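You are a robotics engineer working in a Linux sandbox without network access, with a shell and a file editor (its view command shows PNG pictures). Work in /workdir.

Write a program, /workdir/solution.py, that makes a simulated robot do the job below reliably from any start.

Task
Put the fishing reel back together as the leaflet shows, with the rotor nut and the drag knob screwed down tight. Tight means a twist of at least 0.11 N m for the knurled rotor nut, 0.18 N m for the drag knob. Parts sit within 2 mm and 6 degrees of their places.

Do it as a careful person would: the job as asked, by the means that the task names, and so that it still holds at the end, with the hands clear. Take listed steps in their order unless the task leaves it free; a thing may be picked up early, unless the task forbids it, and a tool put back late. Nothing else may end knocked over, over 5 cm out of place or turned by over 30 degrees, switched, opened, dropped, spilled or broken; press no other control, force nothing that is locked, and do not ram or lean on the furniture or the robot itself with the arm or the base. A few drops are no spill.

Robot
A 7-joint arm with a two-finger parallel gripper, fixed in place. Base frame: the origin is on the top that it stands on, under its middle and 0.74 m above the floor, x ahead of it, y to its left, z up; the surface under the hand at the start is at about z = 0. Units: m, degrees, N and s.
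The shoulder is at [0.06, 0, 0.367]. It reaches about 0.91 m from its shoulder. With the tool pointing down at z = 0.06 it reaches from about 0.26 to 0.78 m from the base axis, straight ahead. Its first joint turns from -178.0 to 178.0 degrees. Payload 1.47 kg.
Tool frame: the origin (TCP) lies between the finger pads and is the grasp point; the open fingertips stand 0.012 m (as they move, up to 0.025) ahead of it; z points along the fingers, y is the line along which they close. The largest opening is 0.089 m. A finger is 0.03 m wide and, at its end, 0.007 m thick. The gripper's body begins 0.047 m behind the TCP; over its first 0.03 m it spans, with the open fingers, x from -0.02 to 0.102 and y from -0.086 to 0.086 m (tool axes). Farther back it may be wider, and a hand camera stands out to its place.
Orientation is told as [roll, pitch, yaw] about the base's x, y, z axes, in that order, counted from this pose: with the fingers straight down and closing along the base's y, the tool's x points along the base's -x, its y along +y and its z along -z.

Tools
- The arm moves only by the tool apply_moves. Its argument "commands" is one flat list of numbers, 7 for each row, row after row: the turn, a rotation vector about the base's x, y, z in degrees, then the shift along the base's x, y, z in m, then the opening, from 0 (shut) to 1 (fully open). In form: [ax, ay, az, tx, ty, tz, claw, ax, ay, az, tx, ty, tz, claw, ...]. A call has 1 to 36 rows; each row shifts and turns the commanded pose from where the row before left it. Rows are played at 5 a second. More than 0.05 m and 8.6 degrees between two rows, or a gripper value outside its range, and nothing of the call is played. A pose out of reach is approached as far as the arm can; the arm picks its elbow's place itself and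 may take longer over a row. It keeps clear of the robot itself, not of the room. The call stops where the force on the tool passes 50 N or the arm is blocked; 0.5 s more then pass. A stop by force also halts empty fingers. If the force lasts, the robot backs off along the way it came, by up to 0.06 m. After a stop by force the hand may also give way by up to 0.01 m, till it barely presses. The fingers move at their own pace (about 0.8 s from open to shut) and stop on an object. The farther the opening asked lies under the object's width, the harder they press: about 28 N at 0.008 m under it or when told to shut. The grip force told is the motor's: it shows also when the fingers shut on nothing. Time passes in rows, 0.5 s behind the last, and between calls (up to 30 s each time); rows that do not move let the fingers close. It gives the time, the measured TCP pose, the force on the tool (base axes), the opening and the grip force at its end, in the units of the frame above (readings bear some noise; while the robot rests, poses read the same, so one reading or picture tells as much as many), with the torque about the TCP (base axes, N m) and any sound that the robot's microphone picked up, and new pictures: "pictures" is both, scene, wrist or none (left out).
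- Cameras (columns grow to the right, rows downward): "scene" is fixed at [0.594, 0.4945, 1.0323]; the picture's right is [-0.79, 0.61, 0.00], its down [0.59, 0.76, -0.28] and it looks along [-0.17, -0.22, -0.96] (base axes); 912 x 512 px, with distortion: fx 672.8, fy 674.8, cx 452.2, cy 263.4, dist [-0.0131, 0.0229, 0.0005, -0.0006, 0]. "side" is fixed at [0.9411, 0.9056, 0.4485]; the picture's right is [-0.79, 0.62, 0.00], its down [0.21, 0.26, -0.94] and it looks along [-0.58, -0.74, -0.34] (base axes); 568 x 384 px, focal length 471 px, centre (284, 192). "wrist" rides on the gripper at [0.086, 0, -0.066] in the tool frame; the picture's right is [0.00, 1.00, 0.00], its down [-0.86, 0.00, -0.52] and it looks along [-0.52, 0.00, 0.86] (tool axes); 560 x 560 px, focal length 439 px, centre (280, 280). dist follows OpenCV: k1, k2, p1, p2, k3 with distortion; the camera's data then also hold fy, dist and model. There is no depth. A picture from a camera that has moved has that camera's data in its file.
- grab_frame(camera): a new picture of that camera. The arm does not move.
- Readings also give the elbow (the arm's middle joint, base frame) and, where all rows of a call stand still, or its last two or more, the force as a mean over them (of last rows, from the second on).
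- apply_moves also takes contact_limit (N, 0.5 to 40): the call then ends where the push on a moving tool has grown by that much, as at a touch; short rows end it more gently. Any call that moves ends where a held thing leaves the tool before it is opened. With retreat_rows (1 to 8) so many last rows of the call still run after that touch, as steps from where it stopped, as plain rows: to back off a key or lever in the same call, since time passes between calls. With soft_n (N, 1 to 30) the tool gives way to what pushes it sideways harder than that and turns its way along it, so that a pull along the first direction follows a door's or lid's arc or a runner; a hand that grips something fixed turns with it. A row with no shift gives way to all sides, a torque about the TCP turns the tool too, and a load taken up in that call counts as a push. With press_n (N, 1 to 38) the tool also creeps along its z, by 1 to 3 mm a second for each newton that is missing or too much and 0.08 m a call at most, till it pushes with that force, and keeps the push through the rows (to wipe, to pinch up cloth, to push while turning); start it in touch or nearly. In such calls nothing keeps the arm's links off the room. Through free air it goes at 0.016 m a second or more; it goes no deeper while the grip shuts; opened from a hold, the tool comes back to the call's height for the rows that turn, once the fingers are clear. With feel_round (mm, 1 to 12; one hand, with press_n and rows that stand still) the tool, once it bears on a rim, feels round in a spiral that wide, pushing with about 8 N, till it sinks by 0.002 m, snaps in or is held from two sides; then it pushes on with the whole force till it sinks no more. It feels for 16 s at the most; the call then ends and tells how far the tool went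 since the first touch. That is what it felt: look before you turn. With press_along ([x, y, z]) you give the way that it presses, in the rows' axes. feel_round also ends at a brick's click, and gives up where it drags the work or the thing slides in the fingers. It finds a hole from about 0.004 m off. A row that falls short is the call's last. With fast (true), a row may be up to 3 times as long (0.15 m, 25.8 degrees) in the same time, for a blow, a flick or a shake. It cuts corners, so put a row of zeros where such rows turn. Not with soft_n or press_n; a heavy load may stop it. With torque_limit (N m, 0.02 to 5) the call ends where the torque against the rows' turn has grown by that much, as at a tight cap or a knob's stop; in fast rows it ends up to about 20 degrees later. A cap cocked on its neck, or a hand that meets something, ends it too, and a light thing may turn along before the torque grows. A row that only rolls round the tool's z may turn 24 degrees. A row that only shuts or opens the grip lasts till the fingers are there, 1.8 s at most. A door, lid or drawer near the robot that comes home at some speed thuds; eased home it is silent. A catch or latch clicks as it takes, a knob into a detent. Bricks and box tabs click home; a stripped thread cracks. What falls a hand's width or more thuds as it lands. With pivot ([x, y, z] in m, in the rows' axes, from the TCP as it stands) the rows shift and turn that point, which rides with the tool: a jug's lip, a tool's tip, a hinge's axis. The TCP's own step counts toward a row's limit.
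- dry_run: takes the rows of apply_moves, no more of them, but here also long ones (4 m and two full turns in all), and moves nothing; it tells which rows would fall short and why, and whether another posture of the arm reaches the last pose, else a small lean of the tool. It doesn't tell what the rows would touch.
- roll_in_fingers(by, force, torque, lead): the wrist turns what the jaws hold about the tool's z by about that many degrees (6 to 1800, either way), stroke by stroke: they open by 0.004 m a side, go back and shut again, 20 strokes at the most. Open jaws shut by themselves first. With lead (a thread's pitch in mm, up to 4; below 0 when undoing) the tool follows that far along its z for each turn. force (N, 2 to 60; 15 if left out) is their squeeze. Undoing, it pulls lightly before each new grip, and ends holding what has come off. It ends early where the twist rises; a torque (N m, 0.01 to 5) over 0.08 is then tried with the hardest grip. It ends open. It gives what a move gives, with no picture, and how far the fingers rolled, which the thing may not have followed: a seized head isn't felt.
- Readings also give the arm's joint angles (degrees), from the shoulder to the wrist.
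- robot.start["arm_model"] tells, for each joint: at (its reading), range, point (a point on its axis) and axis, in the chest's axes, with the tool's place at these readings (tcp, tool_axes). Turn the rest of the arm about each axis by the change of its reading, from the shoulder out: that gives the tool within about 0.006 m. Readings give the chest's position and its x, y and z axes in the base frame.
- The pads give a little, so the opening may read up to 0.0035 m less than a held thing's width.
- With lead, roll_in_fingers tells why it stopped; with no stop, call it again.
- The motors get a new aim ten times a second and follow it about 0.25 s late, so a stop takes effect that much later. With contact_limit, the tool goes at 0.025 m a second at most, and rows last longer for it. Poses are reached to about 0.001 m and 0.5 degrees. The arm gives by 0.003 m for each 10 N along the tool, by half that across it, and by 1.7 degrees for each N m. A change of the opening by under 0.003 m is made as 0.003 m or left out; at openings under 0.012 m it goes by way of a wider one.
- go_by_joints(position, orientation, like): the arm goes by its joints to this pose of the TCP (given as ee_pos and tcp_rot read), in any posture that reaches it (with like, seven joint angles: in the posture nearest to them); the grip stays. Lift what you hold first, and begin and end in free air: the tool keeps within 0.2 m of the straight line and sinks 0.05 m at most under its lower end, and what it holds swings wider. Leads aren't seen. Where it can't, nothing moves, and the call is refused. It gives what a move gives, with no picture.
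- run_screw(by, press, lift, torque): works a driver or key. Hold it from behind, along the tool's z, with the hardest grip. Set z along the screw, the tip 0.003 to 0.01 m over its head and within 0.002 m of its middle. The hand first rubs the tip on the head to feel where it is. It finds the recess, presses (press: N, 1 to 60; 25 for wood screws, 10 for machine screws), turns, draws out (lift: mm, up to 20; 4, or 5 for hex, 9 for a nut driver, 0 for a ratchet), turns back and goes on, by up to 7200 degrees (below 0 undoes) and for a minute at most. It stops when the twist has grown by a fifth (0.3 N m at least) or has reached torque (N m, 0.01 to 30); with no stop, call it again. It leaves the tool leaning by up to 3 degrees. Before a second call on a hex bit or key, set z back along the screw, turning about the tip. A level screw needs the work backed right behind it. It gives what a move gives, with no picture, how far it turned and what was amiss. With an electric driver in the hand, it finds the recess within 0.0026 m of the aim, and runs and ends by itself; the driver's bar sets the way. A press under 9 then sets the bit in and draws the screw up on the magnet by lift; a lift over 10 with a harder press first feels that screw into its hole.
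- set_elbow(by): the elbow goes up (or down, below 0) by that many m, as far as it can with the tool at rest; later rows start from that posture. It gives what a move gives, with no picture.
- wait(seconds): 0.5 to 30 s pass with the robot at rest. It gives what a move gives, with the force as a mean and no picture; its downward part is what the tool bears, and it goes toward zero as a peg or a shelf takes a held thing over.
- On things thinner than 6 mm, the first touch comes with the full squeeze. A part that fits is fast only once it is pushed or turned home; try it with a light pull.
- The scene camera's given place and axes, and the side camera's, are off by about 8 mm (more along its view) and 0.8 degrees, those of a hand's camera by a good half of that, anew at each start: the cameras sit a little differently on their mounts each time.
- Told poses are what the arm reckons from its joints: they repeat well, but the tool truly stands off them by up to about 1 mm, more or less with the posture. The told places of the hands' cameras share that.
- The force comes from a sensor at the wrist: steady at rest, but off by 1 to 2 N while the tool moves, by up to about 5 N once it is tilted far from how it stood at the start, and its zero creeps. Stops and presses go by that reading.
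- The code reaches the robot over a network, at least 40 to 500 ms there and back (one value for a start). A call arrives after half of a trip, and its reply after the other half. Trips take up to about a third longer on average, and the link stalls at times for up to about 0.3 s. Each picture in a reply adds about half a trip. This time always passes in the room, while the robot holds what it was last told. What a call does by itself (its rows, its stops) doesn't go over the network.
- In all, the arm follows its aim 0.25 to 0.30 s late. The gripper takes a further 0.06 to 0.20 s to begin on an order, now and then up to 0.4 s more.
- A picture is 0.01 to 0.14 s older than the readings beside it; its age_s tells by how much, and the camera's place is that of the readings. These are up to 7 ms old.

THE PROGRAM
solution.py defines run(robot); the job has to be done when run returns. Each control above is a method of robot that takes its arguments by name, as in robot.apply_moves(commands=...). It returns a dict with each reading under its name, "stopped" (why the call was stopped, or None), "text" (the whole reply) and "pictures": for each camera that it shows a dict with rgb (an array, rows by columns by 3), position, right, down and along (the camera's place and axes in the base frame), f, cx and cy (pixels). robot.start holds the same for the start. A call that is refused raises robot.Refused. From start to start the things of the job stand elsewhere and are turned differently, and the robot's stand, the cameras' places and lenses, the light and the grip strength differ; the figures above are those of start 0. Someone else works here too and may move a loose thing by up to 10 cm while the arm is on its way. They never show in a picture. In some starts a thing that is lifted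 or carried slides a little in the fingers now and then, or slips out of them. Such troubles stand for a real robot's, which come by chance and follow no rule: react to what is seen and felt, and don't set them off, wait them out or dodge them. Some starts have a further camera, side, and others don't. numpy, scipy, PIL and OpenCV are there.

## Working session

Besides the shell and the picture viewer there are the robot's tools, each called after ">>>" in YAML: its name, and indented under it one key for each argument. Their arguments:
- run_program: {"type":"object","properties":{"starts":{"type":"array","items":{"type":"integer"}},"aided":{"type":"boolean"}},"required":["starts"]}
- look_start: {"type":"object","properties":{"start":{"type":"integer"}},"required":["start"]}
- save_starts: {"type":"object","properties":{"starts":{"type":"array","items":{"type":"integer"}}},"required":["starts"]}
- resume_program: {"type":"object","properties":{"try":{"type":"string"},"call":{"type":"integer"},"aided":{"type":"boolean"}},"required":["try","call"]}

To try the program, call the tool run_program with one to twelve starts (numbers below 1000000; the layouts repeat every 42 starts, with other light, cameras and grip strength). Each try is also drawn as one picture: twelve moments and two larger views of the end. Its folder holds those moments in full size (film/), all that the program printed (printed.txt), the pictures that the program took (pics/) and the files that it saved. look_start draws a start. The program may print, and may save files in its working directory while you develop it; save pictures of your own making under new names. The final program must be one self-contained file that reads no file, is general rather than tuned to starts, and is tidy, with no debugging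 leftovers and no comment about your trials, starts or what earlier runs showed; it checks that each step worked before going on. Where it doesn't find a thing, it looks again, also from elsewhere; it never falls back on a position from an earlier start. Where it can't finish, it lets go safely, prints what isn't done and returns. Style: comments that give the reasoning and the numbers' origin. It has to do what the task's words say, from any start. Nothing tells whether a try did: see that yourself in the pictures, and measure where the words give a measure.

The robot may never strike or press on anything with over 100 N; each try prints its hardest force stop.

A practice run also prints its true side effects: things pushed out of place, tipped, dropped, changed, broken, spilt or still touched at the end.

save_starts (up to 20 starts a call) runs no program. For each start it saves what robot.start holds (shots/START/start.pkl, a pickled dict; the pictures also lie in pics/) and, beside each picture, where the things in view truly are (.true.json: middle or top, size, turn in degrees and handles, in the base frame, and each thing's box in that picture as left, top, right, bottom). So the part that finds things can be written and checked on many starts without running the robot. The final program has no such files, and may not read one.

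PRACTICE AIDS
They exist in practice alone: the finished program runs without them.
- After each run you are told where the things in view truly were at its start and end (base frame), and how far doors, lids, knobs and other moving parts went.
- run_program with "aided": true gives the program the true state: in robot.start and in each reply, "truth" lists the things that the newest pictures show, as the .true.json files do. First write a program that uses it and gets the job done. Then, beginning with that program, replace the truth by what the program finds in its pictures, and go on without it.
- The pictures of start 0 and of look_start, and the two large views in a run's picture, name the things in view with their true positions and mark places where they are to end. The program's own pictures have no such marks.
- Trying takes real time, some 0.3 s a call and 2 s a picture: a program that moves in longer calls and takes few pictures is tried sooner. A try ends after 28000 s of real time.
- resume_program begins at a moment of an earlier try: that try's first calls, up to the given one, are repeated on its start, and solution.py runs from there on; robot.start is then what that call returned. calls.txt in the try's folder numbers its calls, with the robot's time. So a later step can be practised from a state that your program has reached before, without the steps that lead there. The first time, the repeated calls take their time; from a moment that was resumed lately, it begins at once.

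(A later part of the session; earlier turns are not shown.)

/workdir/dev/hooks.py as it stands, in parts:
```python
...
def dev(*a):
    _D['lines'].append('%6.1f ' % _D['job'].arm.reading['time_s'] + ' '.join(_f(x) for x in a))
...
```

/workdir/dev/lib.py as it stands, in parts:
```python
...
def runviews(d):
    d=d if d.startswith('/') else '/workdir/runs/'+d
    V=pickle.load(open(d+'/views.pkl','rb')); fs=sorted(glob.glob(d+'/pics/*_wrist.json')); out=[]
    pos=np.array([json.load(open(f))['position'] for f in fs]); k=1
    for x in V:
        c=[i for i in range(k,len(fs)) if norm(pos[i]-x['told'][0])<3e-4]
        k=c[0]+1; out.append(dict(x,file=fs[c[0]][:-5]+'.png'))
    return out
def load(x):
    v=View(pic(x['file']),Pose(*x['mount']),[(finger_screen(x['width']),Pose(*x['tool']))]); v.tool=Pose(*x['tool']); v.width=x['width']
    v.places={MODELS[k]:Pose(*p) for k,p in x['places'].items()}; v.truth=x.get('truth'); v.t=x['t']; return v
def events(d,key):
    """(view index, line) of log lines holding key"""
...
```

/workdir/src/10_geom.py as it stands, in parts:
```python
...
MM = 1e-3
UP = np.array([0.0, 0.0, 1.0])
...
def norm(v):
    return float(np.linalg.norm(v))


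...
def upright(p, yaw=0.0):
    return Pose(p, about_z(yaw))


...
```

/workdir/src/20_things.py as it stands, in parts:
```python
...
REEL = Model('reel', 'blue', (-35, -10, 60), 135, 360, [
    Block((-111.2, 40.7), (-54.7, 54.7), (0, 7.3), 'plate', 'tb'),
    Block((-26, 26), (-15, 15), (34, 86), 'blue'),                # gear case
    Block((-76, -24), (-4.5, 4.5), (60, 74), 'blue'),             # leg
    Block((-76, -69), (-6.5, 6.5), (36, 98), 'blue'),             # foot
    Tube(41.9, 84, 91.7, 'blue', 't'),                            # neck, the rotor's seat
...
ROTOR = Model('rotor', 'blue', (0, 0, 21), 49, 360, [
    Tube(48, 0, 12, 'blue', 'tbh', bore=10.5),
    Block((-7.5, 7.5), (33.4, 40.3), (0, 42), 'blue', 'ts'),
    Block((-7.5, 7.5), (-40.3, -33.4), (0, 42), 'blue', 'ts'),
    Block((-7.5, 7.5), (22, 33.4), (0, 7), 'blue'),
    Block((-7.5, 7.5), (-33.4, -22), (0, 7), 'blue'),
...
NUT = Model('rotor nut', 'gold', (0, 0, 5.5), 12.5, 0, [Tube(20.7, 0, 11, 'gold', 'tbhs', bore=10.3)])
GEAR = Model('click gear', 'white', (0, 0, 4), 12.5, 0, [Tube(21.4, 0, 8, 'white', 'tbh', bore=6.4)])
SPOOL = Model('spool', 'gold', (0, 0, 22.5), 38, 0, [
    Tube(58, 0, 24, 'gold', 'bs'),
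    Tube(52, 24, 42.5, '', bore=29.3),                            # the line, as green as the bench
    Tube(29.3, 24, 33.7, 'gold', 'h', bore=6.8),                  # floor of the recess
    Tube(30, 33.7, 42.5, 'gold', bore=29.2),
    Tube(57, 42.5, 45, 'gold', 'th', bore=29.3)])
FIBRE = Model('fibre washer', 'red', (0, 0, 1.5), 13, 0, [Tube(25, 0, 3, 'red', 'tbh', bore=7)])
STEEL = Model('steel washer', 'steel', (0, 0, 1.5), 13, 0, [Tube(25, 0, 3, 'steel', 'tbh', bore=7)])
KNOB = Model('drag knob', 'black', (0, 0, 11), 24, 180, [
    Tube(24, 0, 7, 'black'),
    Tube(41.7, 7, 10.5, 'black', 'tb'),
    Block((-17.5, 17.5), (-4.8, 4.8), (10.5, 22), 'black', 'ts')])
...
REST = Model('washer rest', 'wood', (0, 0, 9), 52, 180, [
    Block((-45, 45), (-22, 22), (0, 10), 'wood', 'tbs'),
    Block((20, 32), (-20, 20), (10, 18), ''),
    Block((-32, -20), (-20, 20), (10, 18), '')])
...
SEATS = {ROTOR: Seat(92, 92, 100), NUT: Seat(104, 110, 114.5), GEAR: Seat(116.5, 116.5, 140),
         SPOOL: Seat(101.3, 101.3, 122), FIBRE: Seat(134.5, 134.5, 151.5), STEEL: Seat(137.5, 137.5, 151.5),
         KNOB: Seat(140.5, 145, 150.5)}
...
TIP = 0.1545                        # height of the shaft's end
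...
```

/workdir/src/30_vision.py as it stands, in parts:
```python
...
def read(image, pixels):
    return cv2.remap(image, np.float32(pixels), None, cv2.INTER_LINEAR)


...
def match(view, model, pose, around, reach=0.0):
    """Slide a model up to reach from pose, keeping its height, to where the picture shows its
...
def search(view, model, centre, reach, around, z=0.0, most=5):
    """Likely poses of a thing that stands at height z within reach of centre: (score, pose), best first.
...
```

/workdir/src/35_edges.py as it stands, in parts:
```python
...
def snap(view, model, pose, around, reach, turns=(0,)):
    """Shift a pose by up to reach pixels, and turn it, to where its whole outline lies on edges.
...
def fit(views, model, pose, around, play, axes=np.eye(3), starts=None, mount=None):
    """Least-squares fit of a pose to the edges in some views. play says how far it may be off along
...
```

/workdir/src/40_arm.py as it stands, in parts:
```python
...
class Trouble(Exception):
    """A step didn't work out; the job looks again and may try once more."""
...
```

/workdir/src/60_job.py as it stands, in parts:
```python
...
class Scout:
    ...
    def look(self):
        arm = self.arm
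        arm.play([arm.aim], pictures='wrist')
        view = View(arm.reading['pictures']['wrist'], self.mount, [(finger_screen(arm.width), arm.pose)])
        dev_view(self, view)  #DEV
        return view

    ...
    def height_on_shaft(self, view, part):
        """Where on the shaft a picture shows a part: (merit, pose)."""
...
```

```bash
cd /workdir && cat src/60_job.py; cat dev/hooks.py dev/lib.py dev/state.py dev/mk.sh dev/log.sh
```

```text
# ------------------------------------------------------------------ keeping track of the things

class Scout:
    """Looks at the bench and keeps places, the poses of the things on it, up to date."""

    def __init__(self, arm):
        self.arm, self.mount = arm, Pose()
        self.places = {STAND: Pose()}
        self.loose = [REST, FIBRE, STEEL, SPOOL, ROTOR, KNOB, GEAR, NUT]    # those that may be anywhere
        self.dropped = set()
        self.plan = Planner(arm, self.places)

    def look(self):
        arm = self.arm
        arm.play([arm.aim], pictures='wrist')
        view = View(arm.reading['pictures']['wrist'], self.mount, [(finger_screen(arm.width), arm.pose)])
        dev_view(self, view)  #DEV
        return view

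    def go(self, goal, load=None):
        """Move through free air."""
        path = self.plan.route(goal, 0.02 if load else 0.035, load)
        if path is None:
            raise Trouble('no free way for the hand')
        stopped = self.arm.play(path)
        if stopped:
            raise Trouble(stopped)

    def survey(self):
        """Find the reel, true the hand camera up on it, and note what else those pictures show."""
        arm = self.arm
        scene = View(arm.robot.start['pictures']['scene'])
        ahead = heading(scene.on_level(scene.c, 0) - arm.foot)
        for side in (0, -35, 35, -70, 70):
            # Leaning by 30 degrees, the camera looks straight down on 0.6 m of the bench.
            arm.swing(tool_at(arm.foot + about_z(ahead + side) @ (0.45, 0, 0.4), ahead + side + 180, 30))
            wide = self.look()
            score, reel = (search(wide, REEL, wide.on_level(wide.c, 0), 0.35, [], most=8) or [(0.0, None)])[0]
            dev('reel', score, reel)  #DEV
            if score > 0.7:
                break
        else:
            raise Trouble('the reel is not to be seen')
        views = self.calibrate(reel)
        wide.camera = wide.told @ self.mount
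        self.places[LEAFLET] = find_leaflet([wide] + views[:3], self.places[REEL])
        self.notice(views[:3] + [wide])

    def calibrate(self, reel):
        """The camera's told place is some 5 mm and half a degree off. Six pictures of the reel, from
        all round and from two distances, give that error and the shaft's place to about 0.2 mm."""
        arm, views, starts = self.arm, [], []
        for near, twist in ((0, 0), (0, -120), (0, 120), (1, 100), (1, 0), (1, -100)):
            tool = tool_at(reel.p + UP * (TIP + 0.025), arm.easy_yaw(reel.p) + twist)
            if not near:
                tool = tool.shifted(reel.out((-0.02, 0, 0.07)) - tool.out(LENS + 0.28 * SIGHT))
            arm.move(tool, 0.04)
            views.append(self.look())
            pose = best_match(views[-1], REEL, reel, [], 0.015, swing=8)[1]
            pose = snap(views[-1], REEL, pose, [], 7, np.arange(-4, 4.1))[1]
            starts.append(fit(views[-1:], REEL, pose, [], (5, 5, 4, 0.5, 0.5, 3))[0])
            reel = upright(np.mean([start.p for start in starts], 0) * (1, 1, 0), starts[0].yaw)
        reel, share, self.mount = fit(views, REEL, reel, [], (10, 10, 0.5, 0, 0, 5), starts=starts, mount=self.mount)
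        dev('calibrated', reel, share, self.mount)  #DEV
        if share < 0.6:
            raise Trouble('the reel does not look as expected')
        self.places[REEL] = reel
        return views

    def measure(self, view, model, pose, reach):
        """A thing's pose near a guess, by its colours and then by its edges: (merit, pose).
        The merit is the mean of the colours' score and the share of edges that are met."""
        around = self.plan.around(model)
        pose = best_match(view, model, pose, around, reach, swing=min(model.period / 2, 12))[1]
        turns = np.arange(-90, 90, 4) if model is KNOB else np.arange(-6, 7, 2) if model.period else (0,)
        pose = snap(view, model, pose, around, 6, turns)[1]
        pose, share, _ = fit([view], model, pose, around, (4, 4, 0, 0, 0, 4 * bool(model.period)))
        score = match(view, model, pose, around)[0]
        dev('   measure', model.name, score, share, pose, norm(pose.p - view.camera.p))  #DEV
        return (score + share) / 2, pose

    def shows(self, view, model, pose):
        """Whether a thing at this pose would be well in the picture."""
        middle = pose.out(model.middle)
        points = middle + 0.6 * model.radius * np.array([(0, 0, 0), (1, 0, 0), (-1, 0, 0), (0, 1, 0), (0, -1, 0)])
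        far = np.linalg.norm(points - view.camera.p, axis=1)
        hidden = first_hit(self.plan.around(model, FIBRE, STEEL) + view.screens, view.camera.p,
                           (points - view.camera.p) / far[:, None])[0] < far - model.radius
        return view.inside(view.project(points), 8).all() and hidden.sum() <= 1

    def possible(self, model, pose):
        """A loose thing lies on something, but neither inside another thing nor behind the leaflet."""
        things, under = self.plan.around(model), self.places[LEAFLET].into(pose.p)
        ring = pose.p + 0.5 * model.radius * np.array([(0, 0, 0), (1, 0, 0), (-1, 0, 0), (0, 1, 0), (0, -1, 0)])
        return (gap(things, np.vstack([ring + UP * 1.5 * MM, ring + UP * model.middle[2]]), np.zeros(10)) > 0
                and gap(things + [(BENCH, Pose())], pose.p[None], np.zeros(1)) < MM
                and not (under[0] < 0 and abs(under[1]) < 0.21))

    def guesses(self, view, model):
        """Where a picture may show a missing thing, best first."""
        centre, around = view.on_level(view.c, 0), self.plan.around()
        found = search(view, model, centre, min(0.7, 0.9 * norm(centre - view.camera.p)), around, most=6)
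        if model in self.dropped:
            found += search(view, model, self.places[REEL].p, 0.125, around, PLATE, most=6)
        if model in (FIBRE, STEEL) and REST in self.places:
            found += [match(view, model, self.places[REST] @ rib, around, 0.005) for rib in RIBS]
        found = sorted((m for m in found if m[0] > 0.3 and self.possible(model, m[1])), key=lambda m: -m[0])
        return [pose for _, pose in found[:3]]

    def notice(self, views):
        """Measure the loose things that these pictures should show, forget those that have gone, and
        look for all that are missing."""
        for model in self.loose:
            pose = self.places.get(model)
            found = [self.measure(view, model, pose, 0.012) for view in views
                     if pose is not None and self.shows(view, model, pose)]
            if pose is not None and not found:
                continue
            if max([merit for merit, _ in found], default=0) < SURE:
                self.places.pop(model, None)
                found = [self.measure(view, model, guess, 0.005) for view in views for guess in self.guesses(view, model)]
            merit, pose = max(found, key=lambda m: m[0], default=(0.0, None))
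            if merit >= SURE:
                self.places[model] = pose
            dev('notice', model.name, merit, pose)  #DEV

    def hunt(self, model, near=()):
        """Look for a missing thing: where the scene camera suggests it, then all round the reel."""
        arm, reel = self.arm, self.places[REEL]
        scene = View(arm.robot.grab_frame(camera='scene')['pictures']['scene'])
        hints = [pose.p for thing in ((REST, model) if model in (FIBRE, STEEL) else (model,))
                 for pose in self.guesses(scene, thing)]
        ring = [reel.out(about_z(by) @ (0.25, 0, 0)) for by in (0, 45, 90, -45, -90)] + [reel.out((0, 0.1, 0)), reel.out((0, -0.1, 0))]
        for point in [*near, *hints, *ring]:
            tool = self.plan.lookout(point)
            dev('hunt', model.name, point, tool)  #DEV
            if tool is not None:
                self.go(tool)
                self.notice([self.look()])
            if model in self.places:
                return
        raise Trouble(f'the {model.name} is not to be seen')

    def height_on_shaft(self, view, part):
        """Where on the shaft a picture shows a part: (merit, pose)."""
        reel, around = self.places[REEL], self.plan.around(part)
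        yaw = self.places[part].yaw
        scores = []
        for z in np.arange(SEATS[part].home - 4 * MM, TIP + 2 * MM, MM):
            pose = upright(reel.p + UP * z, yaw)
            scores.append((snap(view, part, pose, around, 2)[0], z))
        pose = snap(view, part, upright(reel.p + UP * max(scores)[1], yaw), around, 2,
                    np.arange(-90, 90, 4) if part is KNOB else np.arange(-10, 11, 2) if part.period else (0,))[1]
        pose, share, _ = fit([view], part, upright(reel.p + UP * pose.p[2], pose.yaw), around, (0.3, 0.3, 2, 0, 0, 4 * bool(part.period)))
        score = match(view, part, pose, around)[0]
        dev('on shaft', part.name, max(scores), score, share, pose)  #DEV
        return (score + share) / 2, pose


SURE = 0.55


# ------------------------------------------------------------------ the job

class Job:
    def __init__(self, robot):
        self.arm = Arm(robot)
        self.scout = Scout(self.arm)
        self.places, self.plan = self.scout.places, self.scout.plan
        self.holding = None

    def approach(self, part):
        """Bring the hand over a grasp, looking and planning anew until the picture agrees with the plan."""
        arm, scout = self.arm, self.scout
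        for _ in range(6):
            if part not in self.places:
                scout.hunt(part)
            planned, grasp = self.places[part], self.plan.grasp(part)
            hover = grasp[1].raised(HOVER) if grasp else self.plan.lookout(planned.p)
            if hover is None:
                break
            arm.opening = grasp[2] if grasp else FULL
            scout.go(hover)
            scout.notice([scout.look()])
            if grasp and part in self.places:
                grip, tool, opening = grasp
                seen = self.places[part]
                tool = upright(seen.p, wrap(seen.yaw - planned.yaw) * bool(grip.yaws)) @ tool.shifted(-planned.p)
                if norm(tool.p - grasp[1].p) < 0.02 and self.plan.room(tool, opening, self.plan.around(part), 0.05) > MM:
                    return grip, tool
        raise Trouble(f'no way to take hold of the {part.name}')

    def pick(self, part):
        """Take a part from the bench. Gives the grip and the part's pose in the tool's frame."""
        arm = self.arm
        grip, tool = self.approach(part)
        pose = self.places[part]
        arm.move(tool.raised(0.055))
        # A thin thing on a flat top needs all the depth there is: the fingers feel for that top.
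        feel = lies_low(pose) and grip.top < 4 * MM
        stopped = arm.move(tool.raised(-4 * MM * feel), 0.005, contact_limit=3)
        dev('down', part.name, stopped, arm.pose, tool, arm.reading['force'])  #DEV
        if stopped and arm.pose.p[2] > tool.p[2] + 2 * MM:
            raise Trouble('the fingers met something on the way down')
        if stopped:
            arm.move(arm.aim.raised(0.9 * MM))      # the tips come forward by 0.5 mm as they close
        arm.set_jaws(grip.width - 0.012)
        dev('gripped', arm.width, arm.reading['gripper_force'], arm.reading['force'])  #DEV
        if abs(arm.width - grip.width) > 3 * MM:
            raise Trouble(f'the fingers missed the {part.name}')
        # The pads have pushed it to their middle, and flat faces square.
        held = arm.pose.inverse() @ (upright(pose.p, yaw_of(arm.pose) + 180 * round(wrap(pose.yaw - yaw_of(tool)) / 180)) if grip.yaws else pose)
        held.p[1] = 0.0
        self.holding = (grip, arm.aim)
        tallest = max(model.corners[:, 2].max() for model in self.scout.loose)
        stopped = arm.move(tool.raised(max(0.015, tallest + 0.008 - pose.p[2])), 0.01)
        if stopped:
            raise Trouble(stopped)
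        return grip, held

    def see_in_hand(self, part, held):
        """Measure how a part lies between the pads. One picture tells little along its line of sight,
        so that is settled by what is likely: the part lies as it was taken, or has slid down and tipped a little."""
        view, tool, around = self.scout.look(), self.arm.pose, self.plan.around(part)
        pose = tool @ held
        middle, tries = pose.out(part.middle), []
        for down, tip in itertools.product(np.arange(0, 13, 1.5), (0, -3, 3, -7, 7, -12, 12)):
            guess = Pose(middle - UP * down * MM, turn(tool.R[:, 1] * np.radians(tip))) @ pose.shifted(-middle)
            score, snapped = snap(view, part, guess, around, 4)
            tries.append((score - 0.04 * bool(down or tip) - 0.004 * abs(tip), bool(down or tip), guess, snapped))
        score, slid, guess, snapped = max(tries, key=lambda t: t[0])
        play = (0.3, 0.15, 1.5, 0, 1, 0) if slid else (0.25, 0.15, 0.15, 0, 0, 0)
        pose, share, _ = fit([view], part, guess, around, np.add(play, (0, 0, 0, 0, 0, bool(part.period))),
                             about_z(yaw_of(tool)), [snapped])
        seen = tool.inverse() @ pose
        dev('in hand', part.name, score, slid, share, held, '->', (seen.p - held.p) * 1000, np.degrees(rotvec_of(seen.R @ held.R.T)))  #DEV
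        return seen if share > 0.4 else held

    def put_on(self, part, grip, held):
        """Carry a part to the shaft, slide it down as far as the fingers can go with it, and let go."""
        arm, seat = self.arm, SEATS[part]
        goal = self.plan.release(part, grip, held)
        if goal is None:
            raise Trouble(f'the {part.name} lies badly in the hand')
        self.scout.go(goal.at_height(TIP + 0.018) @ held.inverse(), (part, held))
        for _ in range(4):
            stopped = arm.move(goal.at_height(TIP + 0.012) @ held.inverse(), 0.01)
            if stopped:
                raise Trouble(stopped)
            held = self.see_in_hand(part, held)
            goal = self.plan.release(part, grip, held) or goal
            arm.move(goal.at_height(TIP + 0.004) @ held.inverse())
            stopped = arm.move(goal.raised(-0.7 * MM) @ held.inverse(), 0.003, contact_limit=5)
            now = arm.pose @ held
            dev('slid', part.name, stopped, now, goal, arm.reading['force'], arm.width)  #DEV
            if now.p[2] < seat.engaged + 0.5 * MM:
                break
        else:
            raise Trouble(f'the {part.name} does not go on the shaft')
        self.places[part], self.holding = goal.at_height(seat.landing), None
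        self.let_go(grip.width + 2 * LET_GO)

    def let_go(self, opening):
        """Open, and rise until the fingertips are over the shaft's end."""
        arm = self.arm
        arm.set_jaws(opening)
        centres = arm.aim.out(hand_balls(opening)[0])
        arm.move(arm.aim.raised(max(0.0, TIP + 0.022 - centres[:, 2].min())), 0.012)

    def screw_down(self, part):
        """Turn a threaded part clockwise, stroke by stroke, until it holds against the twist asked for."""
        arm, grip, seat, reel = self.arm, GRIPS[part][-1], SEATS[part], self.places[REEL]
        wide = 0.028 if part is NUT else 0.047          # clear of the knob's bar however it stands
        over, lead = fingertip(grip.width) + grip.depth, PITCH[part] / 360
        easy, z = arm.easy_yaw(reel.p), self.places[part].p[2]
        twist = wrap(self.places[part].yaw - easy)
        aim = 1.5 * TIGHT[part]

        def at(twist, z):
            return tool_at(reel.p + UP * (z + over), easy + twist)

        def turn_by(degrees, step, **options):
            nonlocal twist, z
            count = int(np.ceil(degrees / step))
            stopped = arm.play([at(twist - by, z - lead * by) for by in np.linspace(0, degrees, count + 1)[1:]], **options)
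            now = arm.twist(arm.aim)
            z, twist = z - lead * (twist - now), now
            dev('  turned', stopped, twist, z, arm.width, arm.reading['force'], arm.reading['torque'], arm.pose)  #DEV
            return stopped

        for stroke in range(20):
            twist = 160 if part is NUT else 160 - (160 - twist) % 180
            arm.opening = wide
            if stroke == 0:
                above = at(twist, z).at_height(arm.aim.p[2])
                arm.play(arm.line(arm.aim, above, 0.01, 20) + [above], fast=True)
                arm.move(at(twist, z), 0.005, contact_limit=4)
            else:
                arm.play(arm.line(arm.aim, at(twist, z), 0.01, 24), fast=True)
            zero = arm.reading['torque'][2]
            arm.set_jaws(grip.width - 0.012)
            dev('stroke', stroke, twist, z, arm.width, zero, arm.reading['force'], arm.reading['torque'], np.round(arm.reading['joint angles']))  #DEV
            if abs(arm.width - grip.width) > 3 * MM:
                twist -= 60
                arm.set_jaws(wide)
                continue
            free = min(twist + 160, (z - seat.home) / lead - 180)
            stopped = free > 20 and turn_by(free, 20, torque_limit=0.12, fast=True)
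            if not stopped and twist > -155:
                stopped = turn_by(twist + 160, 7, torque_limit=0.12)
            while (stopped or arm.reading['torque'][2] > 0.08) and twist > -165:
                twisting = arm.reading['torque'][2]
                if twisting > aim:
                    twisting = np.mean([arm.play([arm.aim]) or arm.reading['torque'][2] for _ in range(3)])
                    dev('held', part.name, twisting, z, twist)  #DEV
                    if twisting > aim:
                        self.places[part] = upright(reel.p + UP * z, easy + twist)
                        return self.let_go(wide)
                turn_by(3 if part is NUT else float(np.clip((aim - twisting) / 0.005, 5, 25)), 4)
            arm.set_jaws(wide)
        raise Trouble(f'the {part.name} does not come tight')

    def recover(self, part):
        """Get the hand free and empty after a trouble, and see where the part is."""
        arm, scout = self.arm, self.scout
        if self.holding and arm.width > arm.opening + 4 * MM:
            grip, tool = self.holding
            arm.move(arm.aim.raised(0.02), 0.01)
            scout.go(tool.raised(0.06), (part, tool.inverse() @ self.places[part]))
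            arm.move(tool, 0.005, contact_limit=3)
            arm.set_jaws(grip.width + 2 * LET_GO)
        elif self.holding:
            scout.dropped.add(part)
            del self.places[part]
            self.fell = arm.pose.p * (1, 1, 0)
        elif arm.width < arm.opening + 4 * MM or arm.reading['gripper_force'] > 5:
            arm.set_jaws(arm.width + 0.012)
        self.holding = None
        arm.move(arm.aim.at_height(max(arm.aim.p[2] + 0.02, 0.1)), 0.015)
        if part not in self.places:
            arm.opening = FULL
            scout.hunt(part, [self.fell] if part in scout.dropped else [])

    def fit_part(self, part):
        arm, scout = self.arm, self.scout
        for attempt in range(5):
            try:
                self.put_on(part, *self.pick(part))
                break
            except Trouble as trouble:
                dev('!!! TROUBLE', str(trouble), arm.pose, arm.width)  #DEV
                if attempt == 4:
                    raise
                self.recover(part)
        merit, pose = scout.height_on_shaft(scout.look(), part)
        if merit < 0.4 or abs(pose.p[2] - SEATS[part].landing) > 2 * MM:
            dev('!!! NOT SEATED')  #DEV
        scout.loose.remove(part)
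        if part in TIGHT:
            self.places[part] = upright(self.places[part].p, pose.yaw)
            self.screw_down(part)
            scout.height_on_shaft(scout.look(), part)
        if abs(arm.reading['joint angles'][2]) > 25:
            arm.move(arm.aim.raised(0.06))
            arm.swing(arm.aim)

    def do(self):
        self.scout.survey()
        for part in SEATS:
            dev('=====', part.name)  #DEV
            self.fit_part(part)
        self.arm.move(self.arm.aim.raised(0.08))


def run(robot):
    job = Job(robot)
    dev_begin(job)  #DEV
    try:
        job.do()
    except Trouble as trouble:
        print('Not done:', trouble)
    finally:  #DEV
        dev_end()  #DEV


import pickle, time, traceback
_D = dict(lines=[], views=[], job=None, t0=time.time())
def _f(x):
    if isinstance(x, Pose):
        t = f' tilt {x.tilt:.1f}' if 0.05 < x.tilt < 90 else (f' lean {180 - x.tilt:.1f}' if x.tilt >= 90 else '')
        return '<%.1f %.1f %.1f y%.1f%s>' % (*(x.p * 1000), yaw_of(x) if x.tilt >= 90 else x.yaw, t)
    if isinstance(x, (float, np.floating)): return f'{x:.4g}'
    if isinstance(x, (np.ndarray, list, tuple)): return '[' + ' '.join(_f(y) for y in x) + ']'
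    if isinstance(x, str): return x[:90]
    return str(x)
def dev(*a):
    _D['lines'].append('%6.1f ' % _D['job'].arm.reading['time_s'] + ' '.join(_f(x) for x in a))
def dev_begin(job): _D['job'] = job
def dev_view(scout, view):
    arm = scout.arm; P = lambda p: (p.p, p.R)
    _D['views'].append(dict(told=P(view.told), mount=P(scout.mount), tool=P(arm.pose), width=arm.width, t=arm.reading['time_s'],
                            places={m.name: P(p) for m, p in scout.places.items()}, truth=arm.reading.get('truth')))
    dev('LOOK', len(_D['views']) - 1, arm.pose, np.round(arm.reading['joint angles']))
def dev_end():
    dev('END real', time.time() - _D['t0'], 'cpu', time.process_time())
    open('log.txt', 'w').write('\n'.join(_D['lines']) + '\n' + traceback.format_exc())
    pickle.dump(_D['views'], open('views.pkl', 'wb'))
import glob,json,pickle,sys,os,time
for _f in sorted(glob.glob('/workdir/src/*.py')): exec(compile(open(_f).read(),_f,'exec'))
np.set_printoptions(precision=4,suppress=True,linewidth=170)
def pic(f):
    j=json.load(open(f[:-4]+'.json')); j['rgb']=cv2.imread(f)[:,:,::-1].copy(); return j
def start(s): return pickle.load(open(f'/workdir/shots/{s}/start.pkl','rb'))
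def sheet(ims,nc,f='/workdir/dev/m.png'):
    H=max(i.shape[0] for i in ims); W=max(i.shape[1] for i in ims)
    ims=[cv2.copyMakeBorder(np.ascontiguousarray(i),0,H-i.shape[0],0,W-i.shape[1],0) for i in ims]
    while len(ims)%nc: ims.append(ims[0]*0)
    cv2.imwrite(f,np.vstack([np.hstack(ims[i:i+nc]) for i in range(0,len(ims),nc)]))
NAMES={'reel rotor':ROTOR,'click gear':GEAR,'reel spool':SPOOL,'fiber drag washer':FIBRE,'steel drag washer':STEEL,'knurled rotor nut':NUT,'drag knob':KNOB,'washer rest':REST,'leaflet':LEAFLET}
def true_pose(t):
    m=NAMES[t['name']]; c=np.array(t['centre'],float); c[2]=t['foot_top_z'][0]; y=t['yaw']
    if m is ROTOR: y-=90; c-=about_z(y)[:,0]*0.007
    if m is LEAFLET: y-=90; c+=about_z(y)[:,0]*0.0965
    return m,upright(c,y)
def truth(s):
    t={}
    for ss in (s%42, s%42+42):
      for c in ('scene','wrist','side'):
        try:
            for x in json.load(open(f'/workdir/shots/{ss}/pics/000_{c}.true.json'))['things']:
                if x['name'] in NAMES: m,p=true_pose(x); t.setdefault(m,p)
        except FileNotFoundError as e: pass
    if FIBRE in t and STEEL in t and REST not in t:
        t[REST]=upright((t[FIBRE].p+t[STEEL].p)*[.5,.5,0],t[FIBRE].yaw)
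    return t
def draw(im,v,m,p,col=(255,0,255),z=1,o=(0,0)):
    for s in m.solids:
        import copy
        s=copy.copy(s)
        if isinstance(s,Rod): P=np.linspace(s.a,s.a+s.span,5)
        else: s.sharp='tbh' if getattr(s,'bore',1) else 'tb'; P=s.edges(p.into(v.camera.p))[0]
        for u in (v.project(p.out(P))-o)*z:
            if np.abs(u).max()<5000: cv2.circle(im,tuple((u*16).astype(int)),8,col,-1,cv2.LINE_AA,4)
def bgr(v,g=1.0): return np.ascontiguousarray((255*(v.rgb/255)**g).astype(np.uint8)[:,:,::-1])
_s=start(0); _v=View(_s['pictures']['wrist']); CAM_IN_TOOL=tool_at(_s['ee_pos'],0).inverse()@_v.told
def wview(f,mount=Pose(),w=FULL):
    v=View(pic(f),mount); v.tool=v.told@CAM_IN_TOOL.inverse(); v.screens=[(finger_screen(w),v.tool)]; v.name=f; return v
def over(v,m,p,around=[],size=None,z=2,g=0.7):
    P,uv,n=outline(v,m,p,around); im=bgr(v,g)
    if size is None: o=np.zeros(2); S=v.size
    else: o=(v.project(p.out(m.middle))-size).round(); S=np.array([2*size]*2)
    im=cv2.warpAffine(im,np.array([[z,0,-o[0]*z],[0,z,-o[1]*z]],float),tuple(int(x*z) for x in S),flags=cv2.INTER_CUBIC)
    for u in (uv-o)*z: cv2.circle(im,tuple((u*16).astype(int)),14,(255,0,255),-1,cv2.LINE_AA,4)
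    return im
def fm(m): return f'{(m.p*1000).round(2)} {np.degrees(rotvec_of(m.R)).round(2)}'
MODELS={m.name:m for m in (STAND,REEL,LEAFLET,REST,*SEATS)}
def runviews(d):
    d=d if d.startswith('/') else '/workdir/runs/'+d
    V=pickle.load(open(d+'/views.pkl','rb')); fs=sorted(glob.glob(d+'/pics/*_wrist.json')); out=[]
    pos=np.array([json.load(open(f))['position'] for f in fs]); k=1
    for x in V:
        c=[i for i in range(k,len(fs)) if norm(pos[i]-x['told'][0])<3e-4]
        k=c[0]+1; out.append(dict(x,file=fs[c[0]][:-5]+'.png'))
    return out
def load(x):
    v=View(pic(x['file']),Pose(*x['mount']),[(finger_screen(x['width']),Pose(*x['tool']))]); v.tool=Pose(*x['tool']); v.width=x['width']
    v.places={MODELS[k]:Pose(*p) for k,p in x['places'].items()}; v.truth=x.get('truth'); v.t=x['t']; return v
def events(d,key):
    """(view index, line) of log lines holding key"""
    out=[]; i=-1
    for l in open(f'/workdir/runs/{d}/log.txt'):
        w=l.split()
        if len(w)>2 and w[1]=='LOOK': i=int(w[2])
        if key in l: out.append((i,l.rstrip()))
    return out
# usage: state.py RUN TIME  -> prints code that restores the scout's knowledge at that time
import sys,pickle
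V=pickle.load(open(f'/workdir/runs/{sys.argv[1]}/views.pkl','rb')); t=float(sys.argv[2])
v=([x for x in V if x['t']>=t] or V[-1:])[0]
P=lambda p:f'Pose({p[0].tolist()},{p[1].tolist()})'
print(f'''
def restore(robot):
    job=Job(robot); dev_begin(job); s=job.scout; s.mount={P(v['mount'])}
    M={{m.name:m for m in (STAND,REEL,LEAFLET,REST,*SEATS)}}
    s.places.update({{{', '.join(f'M[{k!r}]:{P(p)}' for k,p in v['places'].items())}}})
    s.loose[:]=[m for m in s.loose if m not in s.places or s.places[m].p[2]<0.08]
    a=job.arm; a.opening=a.width-0.012 if a.reading['gripper_force']>10 else a.width
    return job
def run(robot):
    job=restore(robot)
    try: test(job,job.arm,job.scout,robot)
    except Trouble as t: dev('TROUBLE',str(t))
    finally: dev_end()
''')
cd /workdir; cat src/*.py $@ > solution.py; python3 -m pyflakes solution.py 2>/dev/null; python3 -c "import ast;ast.parse(open('solution.py').read())"; wc -l solution.py
# short log of runs
for d in "$@"; do echo "#### $d"; grep -v -e '  measure ' -e LOOK -e ' notice ' -e creep -e ' stroke ' -e ' turned ' $d/log.txt | sed 's/stopped in row [0-9]*: the force on the tool changed by as much as was asked; the commanded pos\?/TOUCH/; s/; the commanded pose.*measured one\?//' | cut -c1-190; done
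```

```bash
cd /workdir && cat > dev/t7.py <<'EOF'
exec(open('/workdir/dev/lib.py').read())
for d in sys.argv[1:]:
    V=runviews(d)
    for i,l in events(d,'on shaft'):
        part=[m for m in SEATS if m.name in l][0]; v=load(V[i]); pl=v.places; reel=pl[REEL]
        around=[(m,p) for m,p in pl.items() if m is not part]
        yaw=float(l.split(' y')[-1].rstrip('>'))
        out=[]
        for dz in (-6,-3,0,3,6,9,12,15):
            pose=upright(reel.p+UP*(SEATS[part].landing+dz*MM),yaw)
            p,share,_=fit([v],part,pose,around,(.3,.3,.3,0,0,4*bool(part.period)))
            out.append('%.2f/%.2f'%(match(v,part,p,around)[0],share))
        print(d[-7:],i,part.name.ljust(13),' '.join(out), l.split('<')[1].split()[2])
EOF
python3 dev/t7.py 016_start0 018_start1 018_start2 018_start3 018_start5
```

```text
_start0 9 rotor         0.84/0.55 0.90/0.70 0.91/0.87 0.90/0.63 0.87/0.47 0.83/0.41 0.79/0.38 0.76/0.31 91.7
_start0 12 rotor         0.61/0.28 0.62/0.42 0.63/0.54 0.62/0.46 0.60/0.29 0.59/0.22 0.59/0.29 0.56/0.22 110.1
_start0 13 rotor         0.69/0.38 0.71/0.61 0.71/0.67 0.72/0.56 0.71/0.37 0.69/0.44 0.69/0.38 0.69/0.40 103.8
_start0 16 click gear    0.58/0.46 0.60/0.71 0.62/0.80 0.62/0.81 0.64/0.47 0.61/0.50 0.55/0.53 0.50/0.39 116.1
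_start0 19 spool         0.77/0.54 0.81/0.85 0.82/0.88 0.81/0.78 0.79/0.39 0.75/0.36 0.73/0.37 0.71/0.33 100.9
_start0 22 fibre washer  0.00/0.00 0.00/0.00 0.50/0.90 0.49/0.65 0.51/0.57 0.53/0.51 0.47/0.64 0.39/0.55 134.3
_start1 9 rotor         0.71/0.37 0.72/0.64 0.72/0.83 0.72/0.57 0.66/0.37 0.62/0.34 0.62/0.35 0.61/0.23 91.6
_start1 12 rotor         0.64/0.18 0.64/0.42 0.64/0.45 0.63/0.32 0.61/0.17 0.59/0.15 0.59/0.17 0.58/0.15 110.3
_start1 13 rotor         0.58/0.33 0.57/0.54 0.57/0.62 0.58/0.53 0.53/0.30 0.51/0.34 0.51/0.34 0.52/0.37 103.8
_start2 9 rotor         0.85/0.51 0.87/0.70 0.89/0.84 0.89/0.66 0.86/0.45 0.79/0.39 0.79/0.36 0.74/0.35 91.3
_start2 12 rotor         0.63/0.28 0.64/0.51 0.64/0.57 0.61/0.49 0.62/0.33 0.60/0.34 0.58/0.31 0.56/0.34 110.1
_start2 13 rotor         0.59/0.38 0.59/0.53 0.59/0.62 0.59/0.59 0.56/0.34 0.55/0.36 0.52/0.39 0.52/0.40 103.5
_start3 9 rotor         0.66/0.53 0.68/0.68 0.68/0.86 0.68/0.62 0.63/0.41 0.61/0.36 0.60/0.41 0.59/0.33 91.7
_start3 12 rotor         0.57/0.28 0.59/0.28 0.58/0.37 0.56/0.24 0.54/0.19 0.53/0.18 0.51/0.25 0.54/0.23 110.3
_start3 13 rotor         0.62/0.39 0.63/0.69 0.63/0.66 0.63/0.55 0.64/0.39 0.59/0.35 0.56/0.41 0.56/0.37 103.8
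_start3 16 click gear    0.48/0.51 0.52/0.55 0.56/0.73 0.57/0.63 0.58/0.39 0.54/0.47 0.48/0.41 0.47/0.30 117.2
_start3 22 spool         0.43/0.34 0.44/0.30 0.46/0.39 0.48/0.33 0.49/0.45 0.51/0.47 0.53/0.44 0.50/0.30 112.7
_start3 25 fibre washer  0.00/0.00 0.00/0.46 0.11/0.40 0.11/0.39 0.11/0.41 0.13/0.33 0.16/0.47 0.19/0.49 150.7
_start3 28 steel washer  0.00/0.00 0.00/0.31 0.27/0.42 0.28/0.46 0.28/0.41 0.27/0.39 0.26/0.26 0.26/0.29 141.0
_start5 9 rotor         0.86/0.34 0.88/0.54 0.88/0.69 0.88/0.42 0.88/0.24 0.84/0.26 0.80/0.25 0.72/0.16 91.6
_start5 12 rotor         0.72/0.13 0.71/0.41 0.69/0.40 0.69/0.22 0.68/0.12 0.66/0.08 0.64/0.11 0.64/0.12 110.5
_start5 13 rotor         0.76/0.34 0.75/0.30 0.74/0.50 0.71/0.36 0.75/0.22 0.75/0.18 0.72/0.24 0.71/0.24 103.9
_start5 16 click gear    0.58/0.30 0.58/0.40 0.64/0.49 0.65/0.54 0.62/0.28 0.56/0.29 0.51/0.20 0.49/0.17 117.0
_start5 19 spool         0.78/0.30 0.85/0.64 0.84/0.73 0.82/0.59 0.78/0.25 0.77/0.23 0.73/0.23 0.70/0.21 100.5
_start5 22 fibre washer  0.00/0.00 0.00/0.16 0.51/0.78 0.51/0.30 0.54/0.42 0.56/0.31 0.53/0.25 0.42/0.25 140.5
_start5 25 steel washer  0.00/0.00 0.78/0.20 0.86/0.86 0.85/0.69 0.78/0.51 0.66/0.27 0.53/0.18 0.42/0.22 138.4
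_start5 29 drag knob     0.82/0.33 0.88/0.45 0.89/0.73 0.88/0.25 0.84/0.15 0.76/0.12 0.66/0.06 0.57/0.09 144.2
_start5 30 drag knob     0.80/0.84 0.78/0.81 0.80/0.40 0.75/0.23 0.67/0.16 0.60/0.13 0.53/0.17 0.48/0.15 139.4
```

```bash
cd /workdir && for d in runs/016_start0 runs/018_start{1,2,3,5}; do echo $d; grep ' notice ' $d/log.txt | awk '{k=$3" "$4; m=($5 ~ /^[0-9]/)?$5:$4; if ($5 !~ /^[0-9]/) k=$3; a[k]=a[k]" "sprintf("%.2f",m)} END {for (k in a) print "  ",k":",a[k]}'; done
```

```text
runs/016_start0
   rotor:  0.96 0.91
   steel washer:  0.88 0.65 0.78
   rotor nut:  0.93 0.91
   drag knob:  0.90
   spool:  0.90 0.91
   washer rest:  0.94 0.76 0.91
   fibre washer:  0.96 0.98 0.87
   click gear:  0.94 0.87
runs/018_start1
   rotor:  0.95 0.92
   steel washer:  0.88
   rotor nut:  0.93 0.94
   drag knob:  0.90
   spool:  0.92
   washer rest:  0.90
   fibre washer:  0.96
   click gear:  0.95 0.85 0.92 0.90 0.91 0.91
runs/018_start2
   rotor:  0.95 0.93
   steel washer:  0.61 0.65 0.70
   rotor nut:  0.93 0.94
   drag knob:  0.87 0.86 0.90 0.90
   spool:  0.90 0.84 0.88 0.80
   washer rest:  0.89 0.88 0.89
   fibre washer:  0.93 0.95 0.96
   click gear:  0.42 0.00 0.00 0.20 0.24 0.38 0.40 0.24 0.37 0.22 0.37 0.21 0.35 0.43 0.24 0.38 0.22 0.21
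runs/018_start3
   rotor:  0.96 0.95
   steel washer:  0.78 0.85 0.90
   rotor nut:  0.91 0.93
   drag knob:  0.91 0.85 0.90 0.89 0.89 0.89 0.56 0.57
   spool:  0.89 0.91 0.38 0.61 0.57
   washer rest:  0.89 0.87 0.90
   fibre washer:  0.94 0.93
   click gear:  0.95 0.87 0.93
runs/018_start5
   rotor:  0.88 0.82
   steel washer:  0.92 0.90 0.89
   rotor nut:  0.90 0.88 0.88
   drag knob:  0.84 0.72 0.78
   spool:  0.88 0.81
   washer rest:  0.87 0.90 0.94
   fibre washer:  0.97 0.94
   click gear:  0.94 0.90 0.92 0.85
```

```bash
cd /workdir && python3 - <<'EOF'
import re
p='src/60_job.py'; s=open(p).read()
s=s.replace('''        self.loose = [REST, FIBRE, STEEL, SPOOL, ROTOR, KNOB, GEAR, NUT]    # those that may be anywhere
        self.dropped = set()
''','''        self.loose = [REST, SPOOL, ROTOR, KNOB, GEAR, NUT, FIBRE, STEEL]    # those that may be anywhere
        self.dropped = set()
        self.wanted = None
''')
s=s.replace('''        found = search(view, model, centre, min(0.7, 0.9 * norm(centre - view.camera.p)), around, most=6)
        if model in self.dropped:''','''        found = []
        # A grey washer on the bench is easily taken for the gear, so it is sought there only when its turn has come.
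        if model not in (FIBRE, STEEL) or model is self.wanted:
            found += search(view, model, centre, min(0.7, 0.9 * norm(centre - view.camera.p)), around, most=6)
        if model in self.dropped:''')
a=s.index('    def height_on_shaft'); b=s.index('SURE = 0.55')
s=s[:a]+'''    def height_on_shaft(self, view, part, expected):
        """Where on the shaft a picture shows a part: (merit, pose). In doubt, the expected height wins."""
        reel, around, found = self.places[REEL], self.plan.around(part), []
        turns = np.arange(-90, 90, 4) if part is KNOB else np.arange(-10, 11, 2) if part.period else (0,)
        for z in np.arange(expected, TIP + 3 * MM, 4 * MM):
            pose = upright(reel.p + UP * z, self.places[part].yaw)
            pose = upright(pose.p, snap(view, part, pose, around, 2, turns)[1].yaw)
            pose, share, _ = fit([view], part, pose, around, (0.3, 0.3, 1.5, 0, 0, 4 * bool(part.period)))
            found.append(((match(view, part, pose, around)[0] + share) / 2 - 0.05 * (z > expected), pose))
        dev('on shaft', part.name, [m for m, _ in found], max(found, key=lambda m: m[0])[1])  #DEV
        return max(found, key=lambda m: m[0])


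'''+s[b:]
s=s.replace('SURE = 0.55','SURE = 0.65')
s=s.replace('''        arm, scout = self.arm, self.scout
        for attempt in range(5):''','''        arm, scout = self.arm, self.scout
        scout.wanted = part
        for attempt in range(5):''')
s=s.replace("scout.height_on_shaft(scout.look(), part)\n        if merit","scout.height_on_shaft(scout.look(), part, SEATS[part].landing)\n        if merit")
s=s.replace("            scout.height_on_shaft(scout.look(), part)\n","            scout.height_on_shaft(scout.look(), part, SEATS[part].home)\n")
s=s.replace('''            dev('!!! NOT SEATED')  #DEV
''','''            raise Trouble(f'the {part.name} is not on its seat')
''')
open(p,'w').write(s)
EOF
sh dev/mk.sh dev/hooks.py
```

```text
1353 solution.py
```

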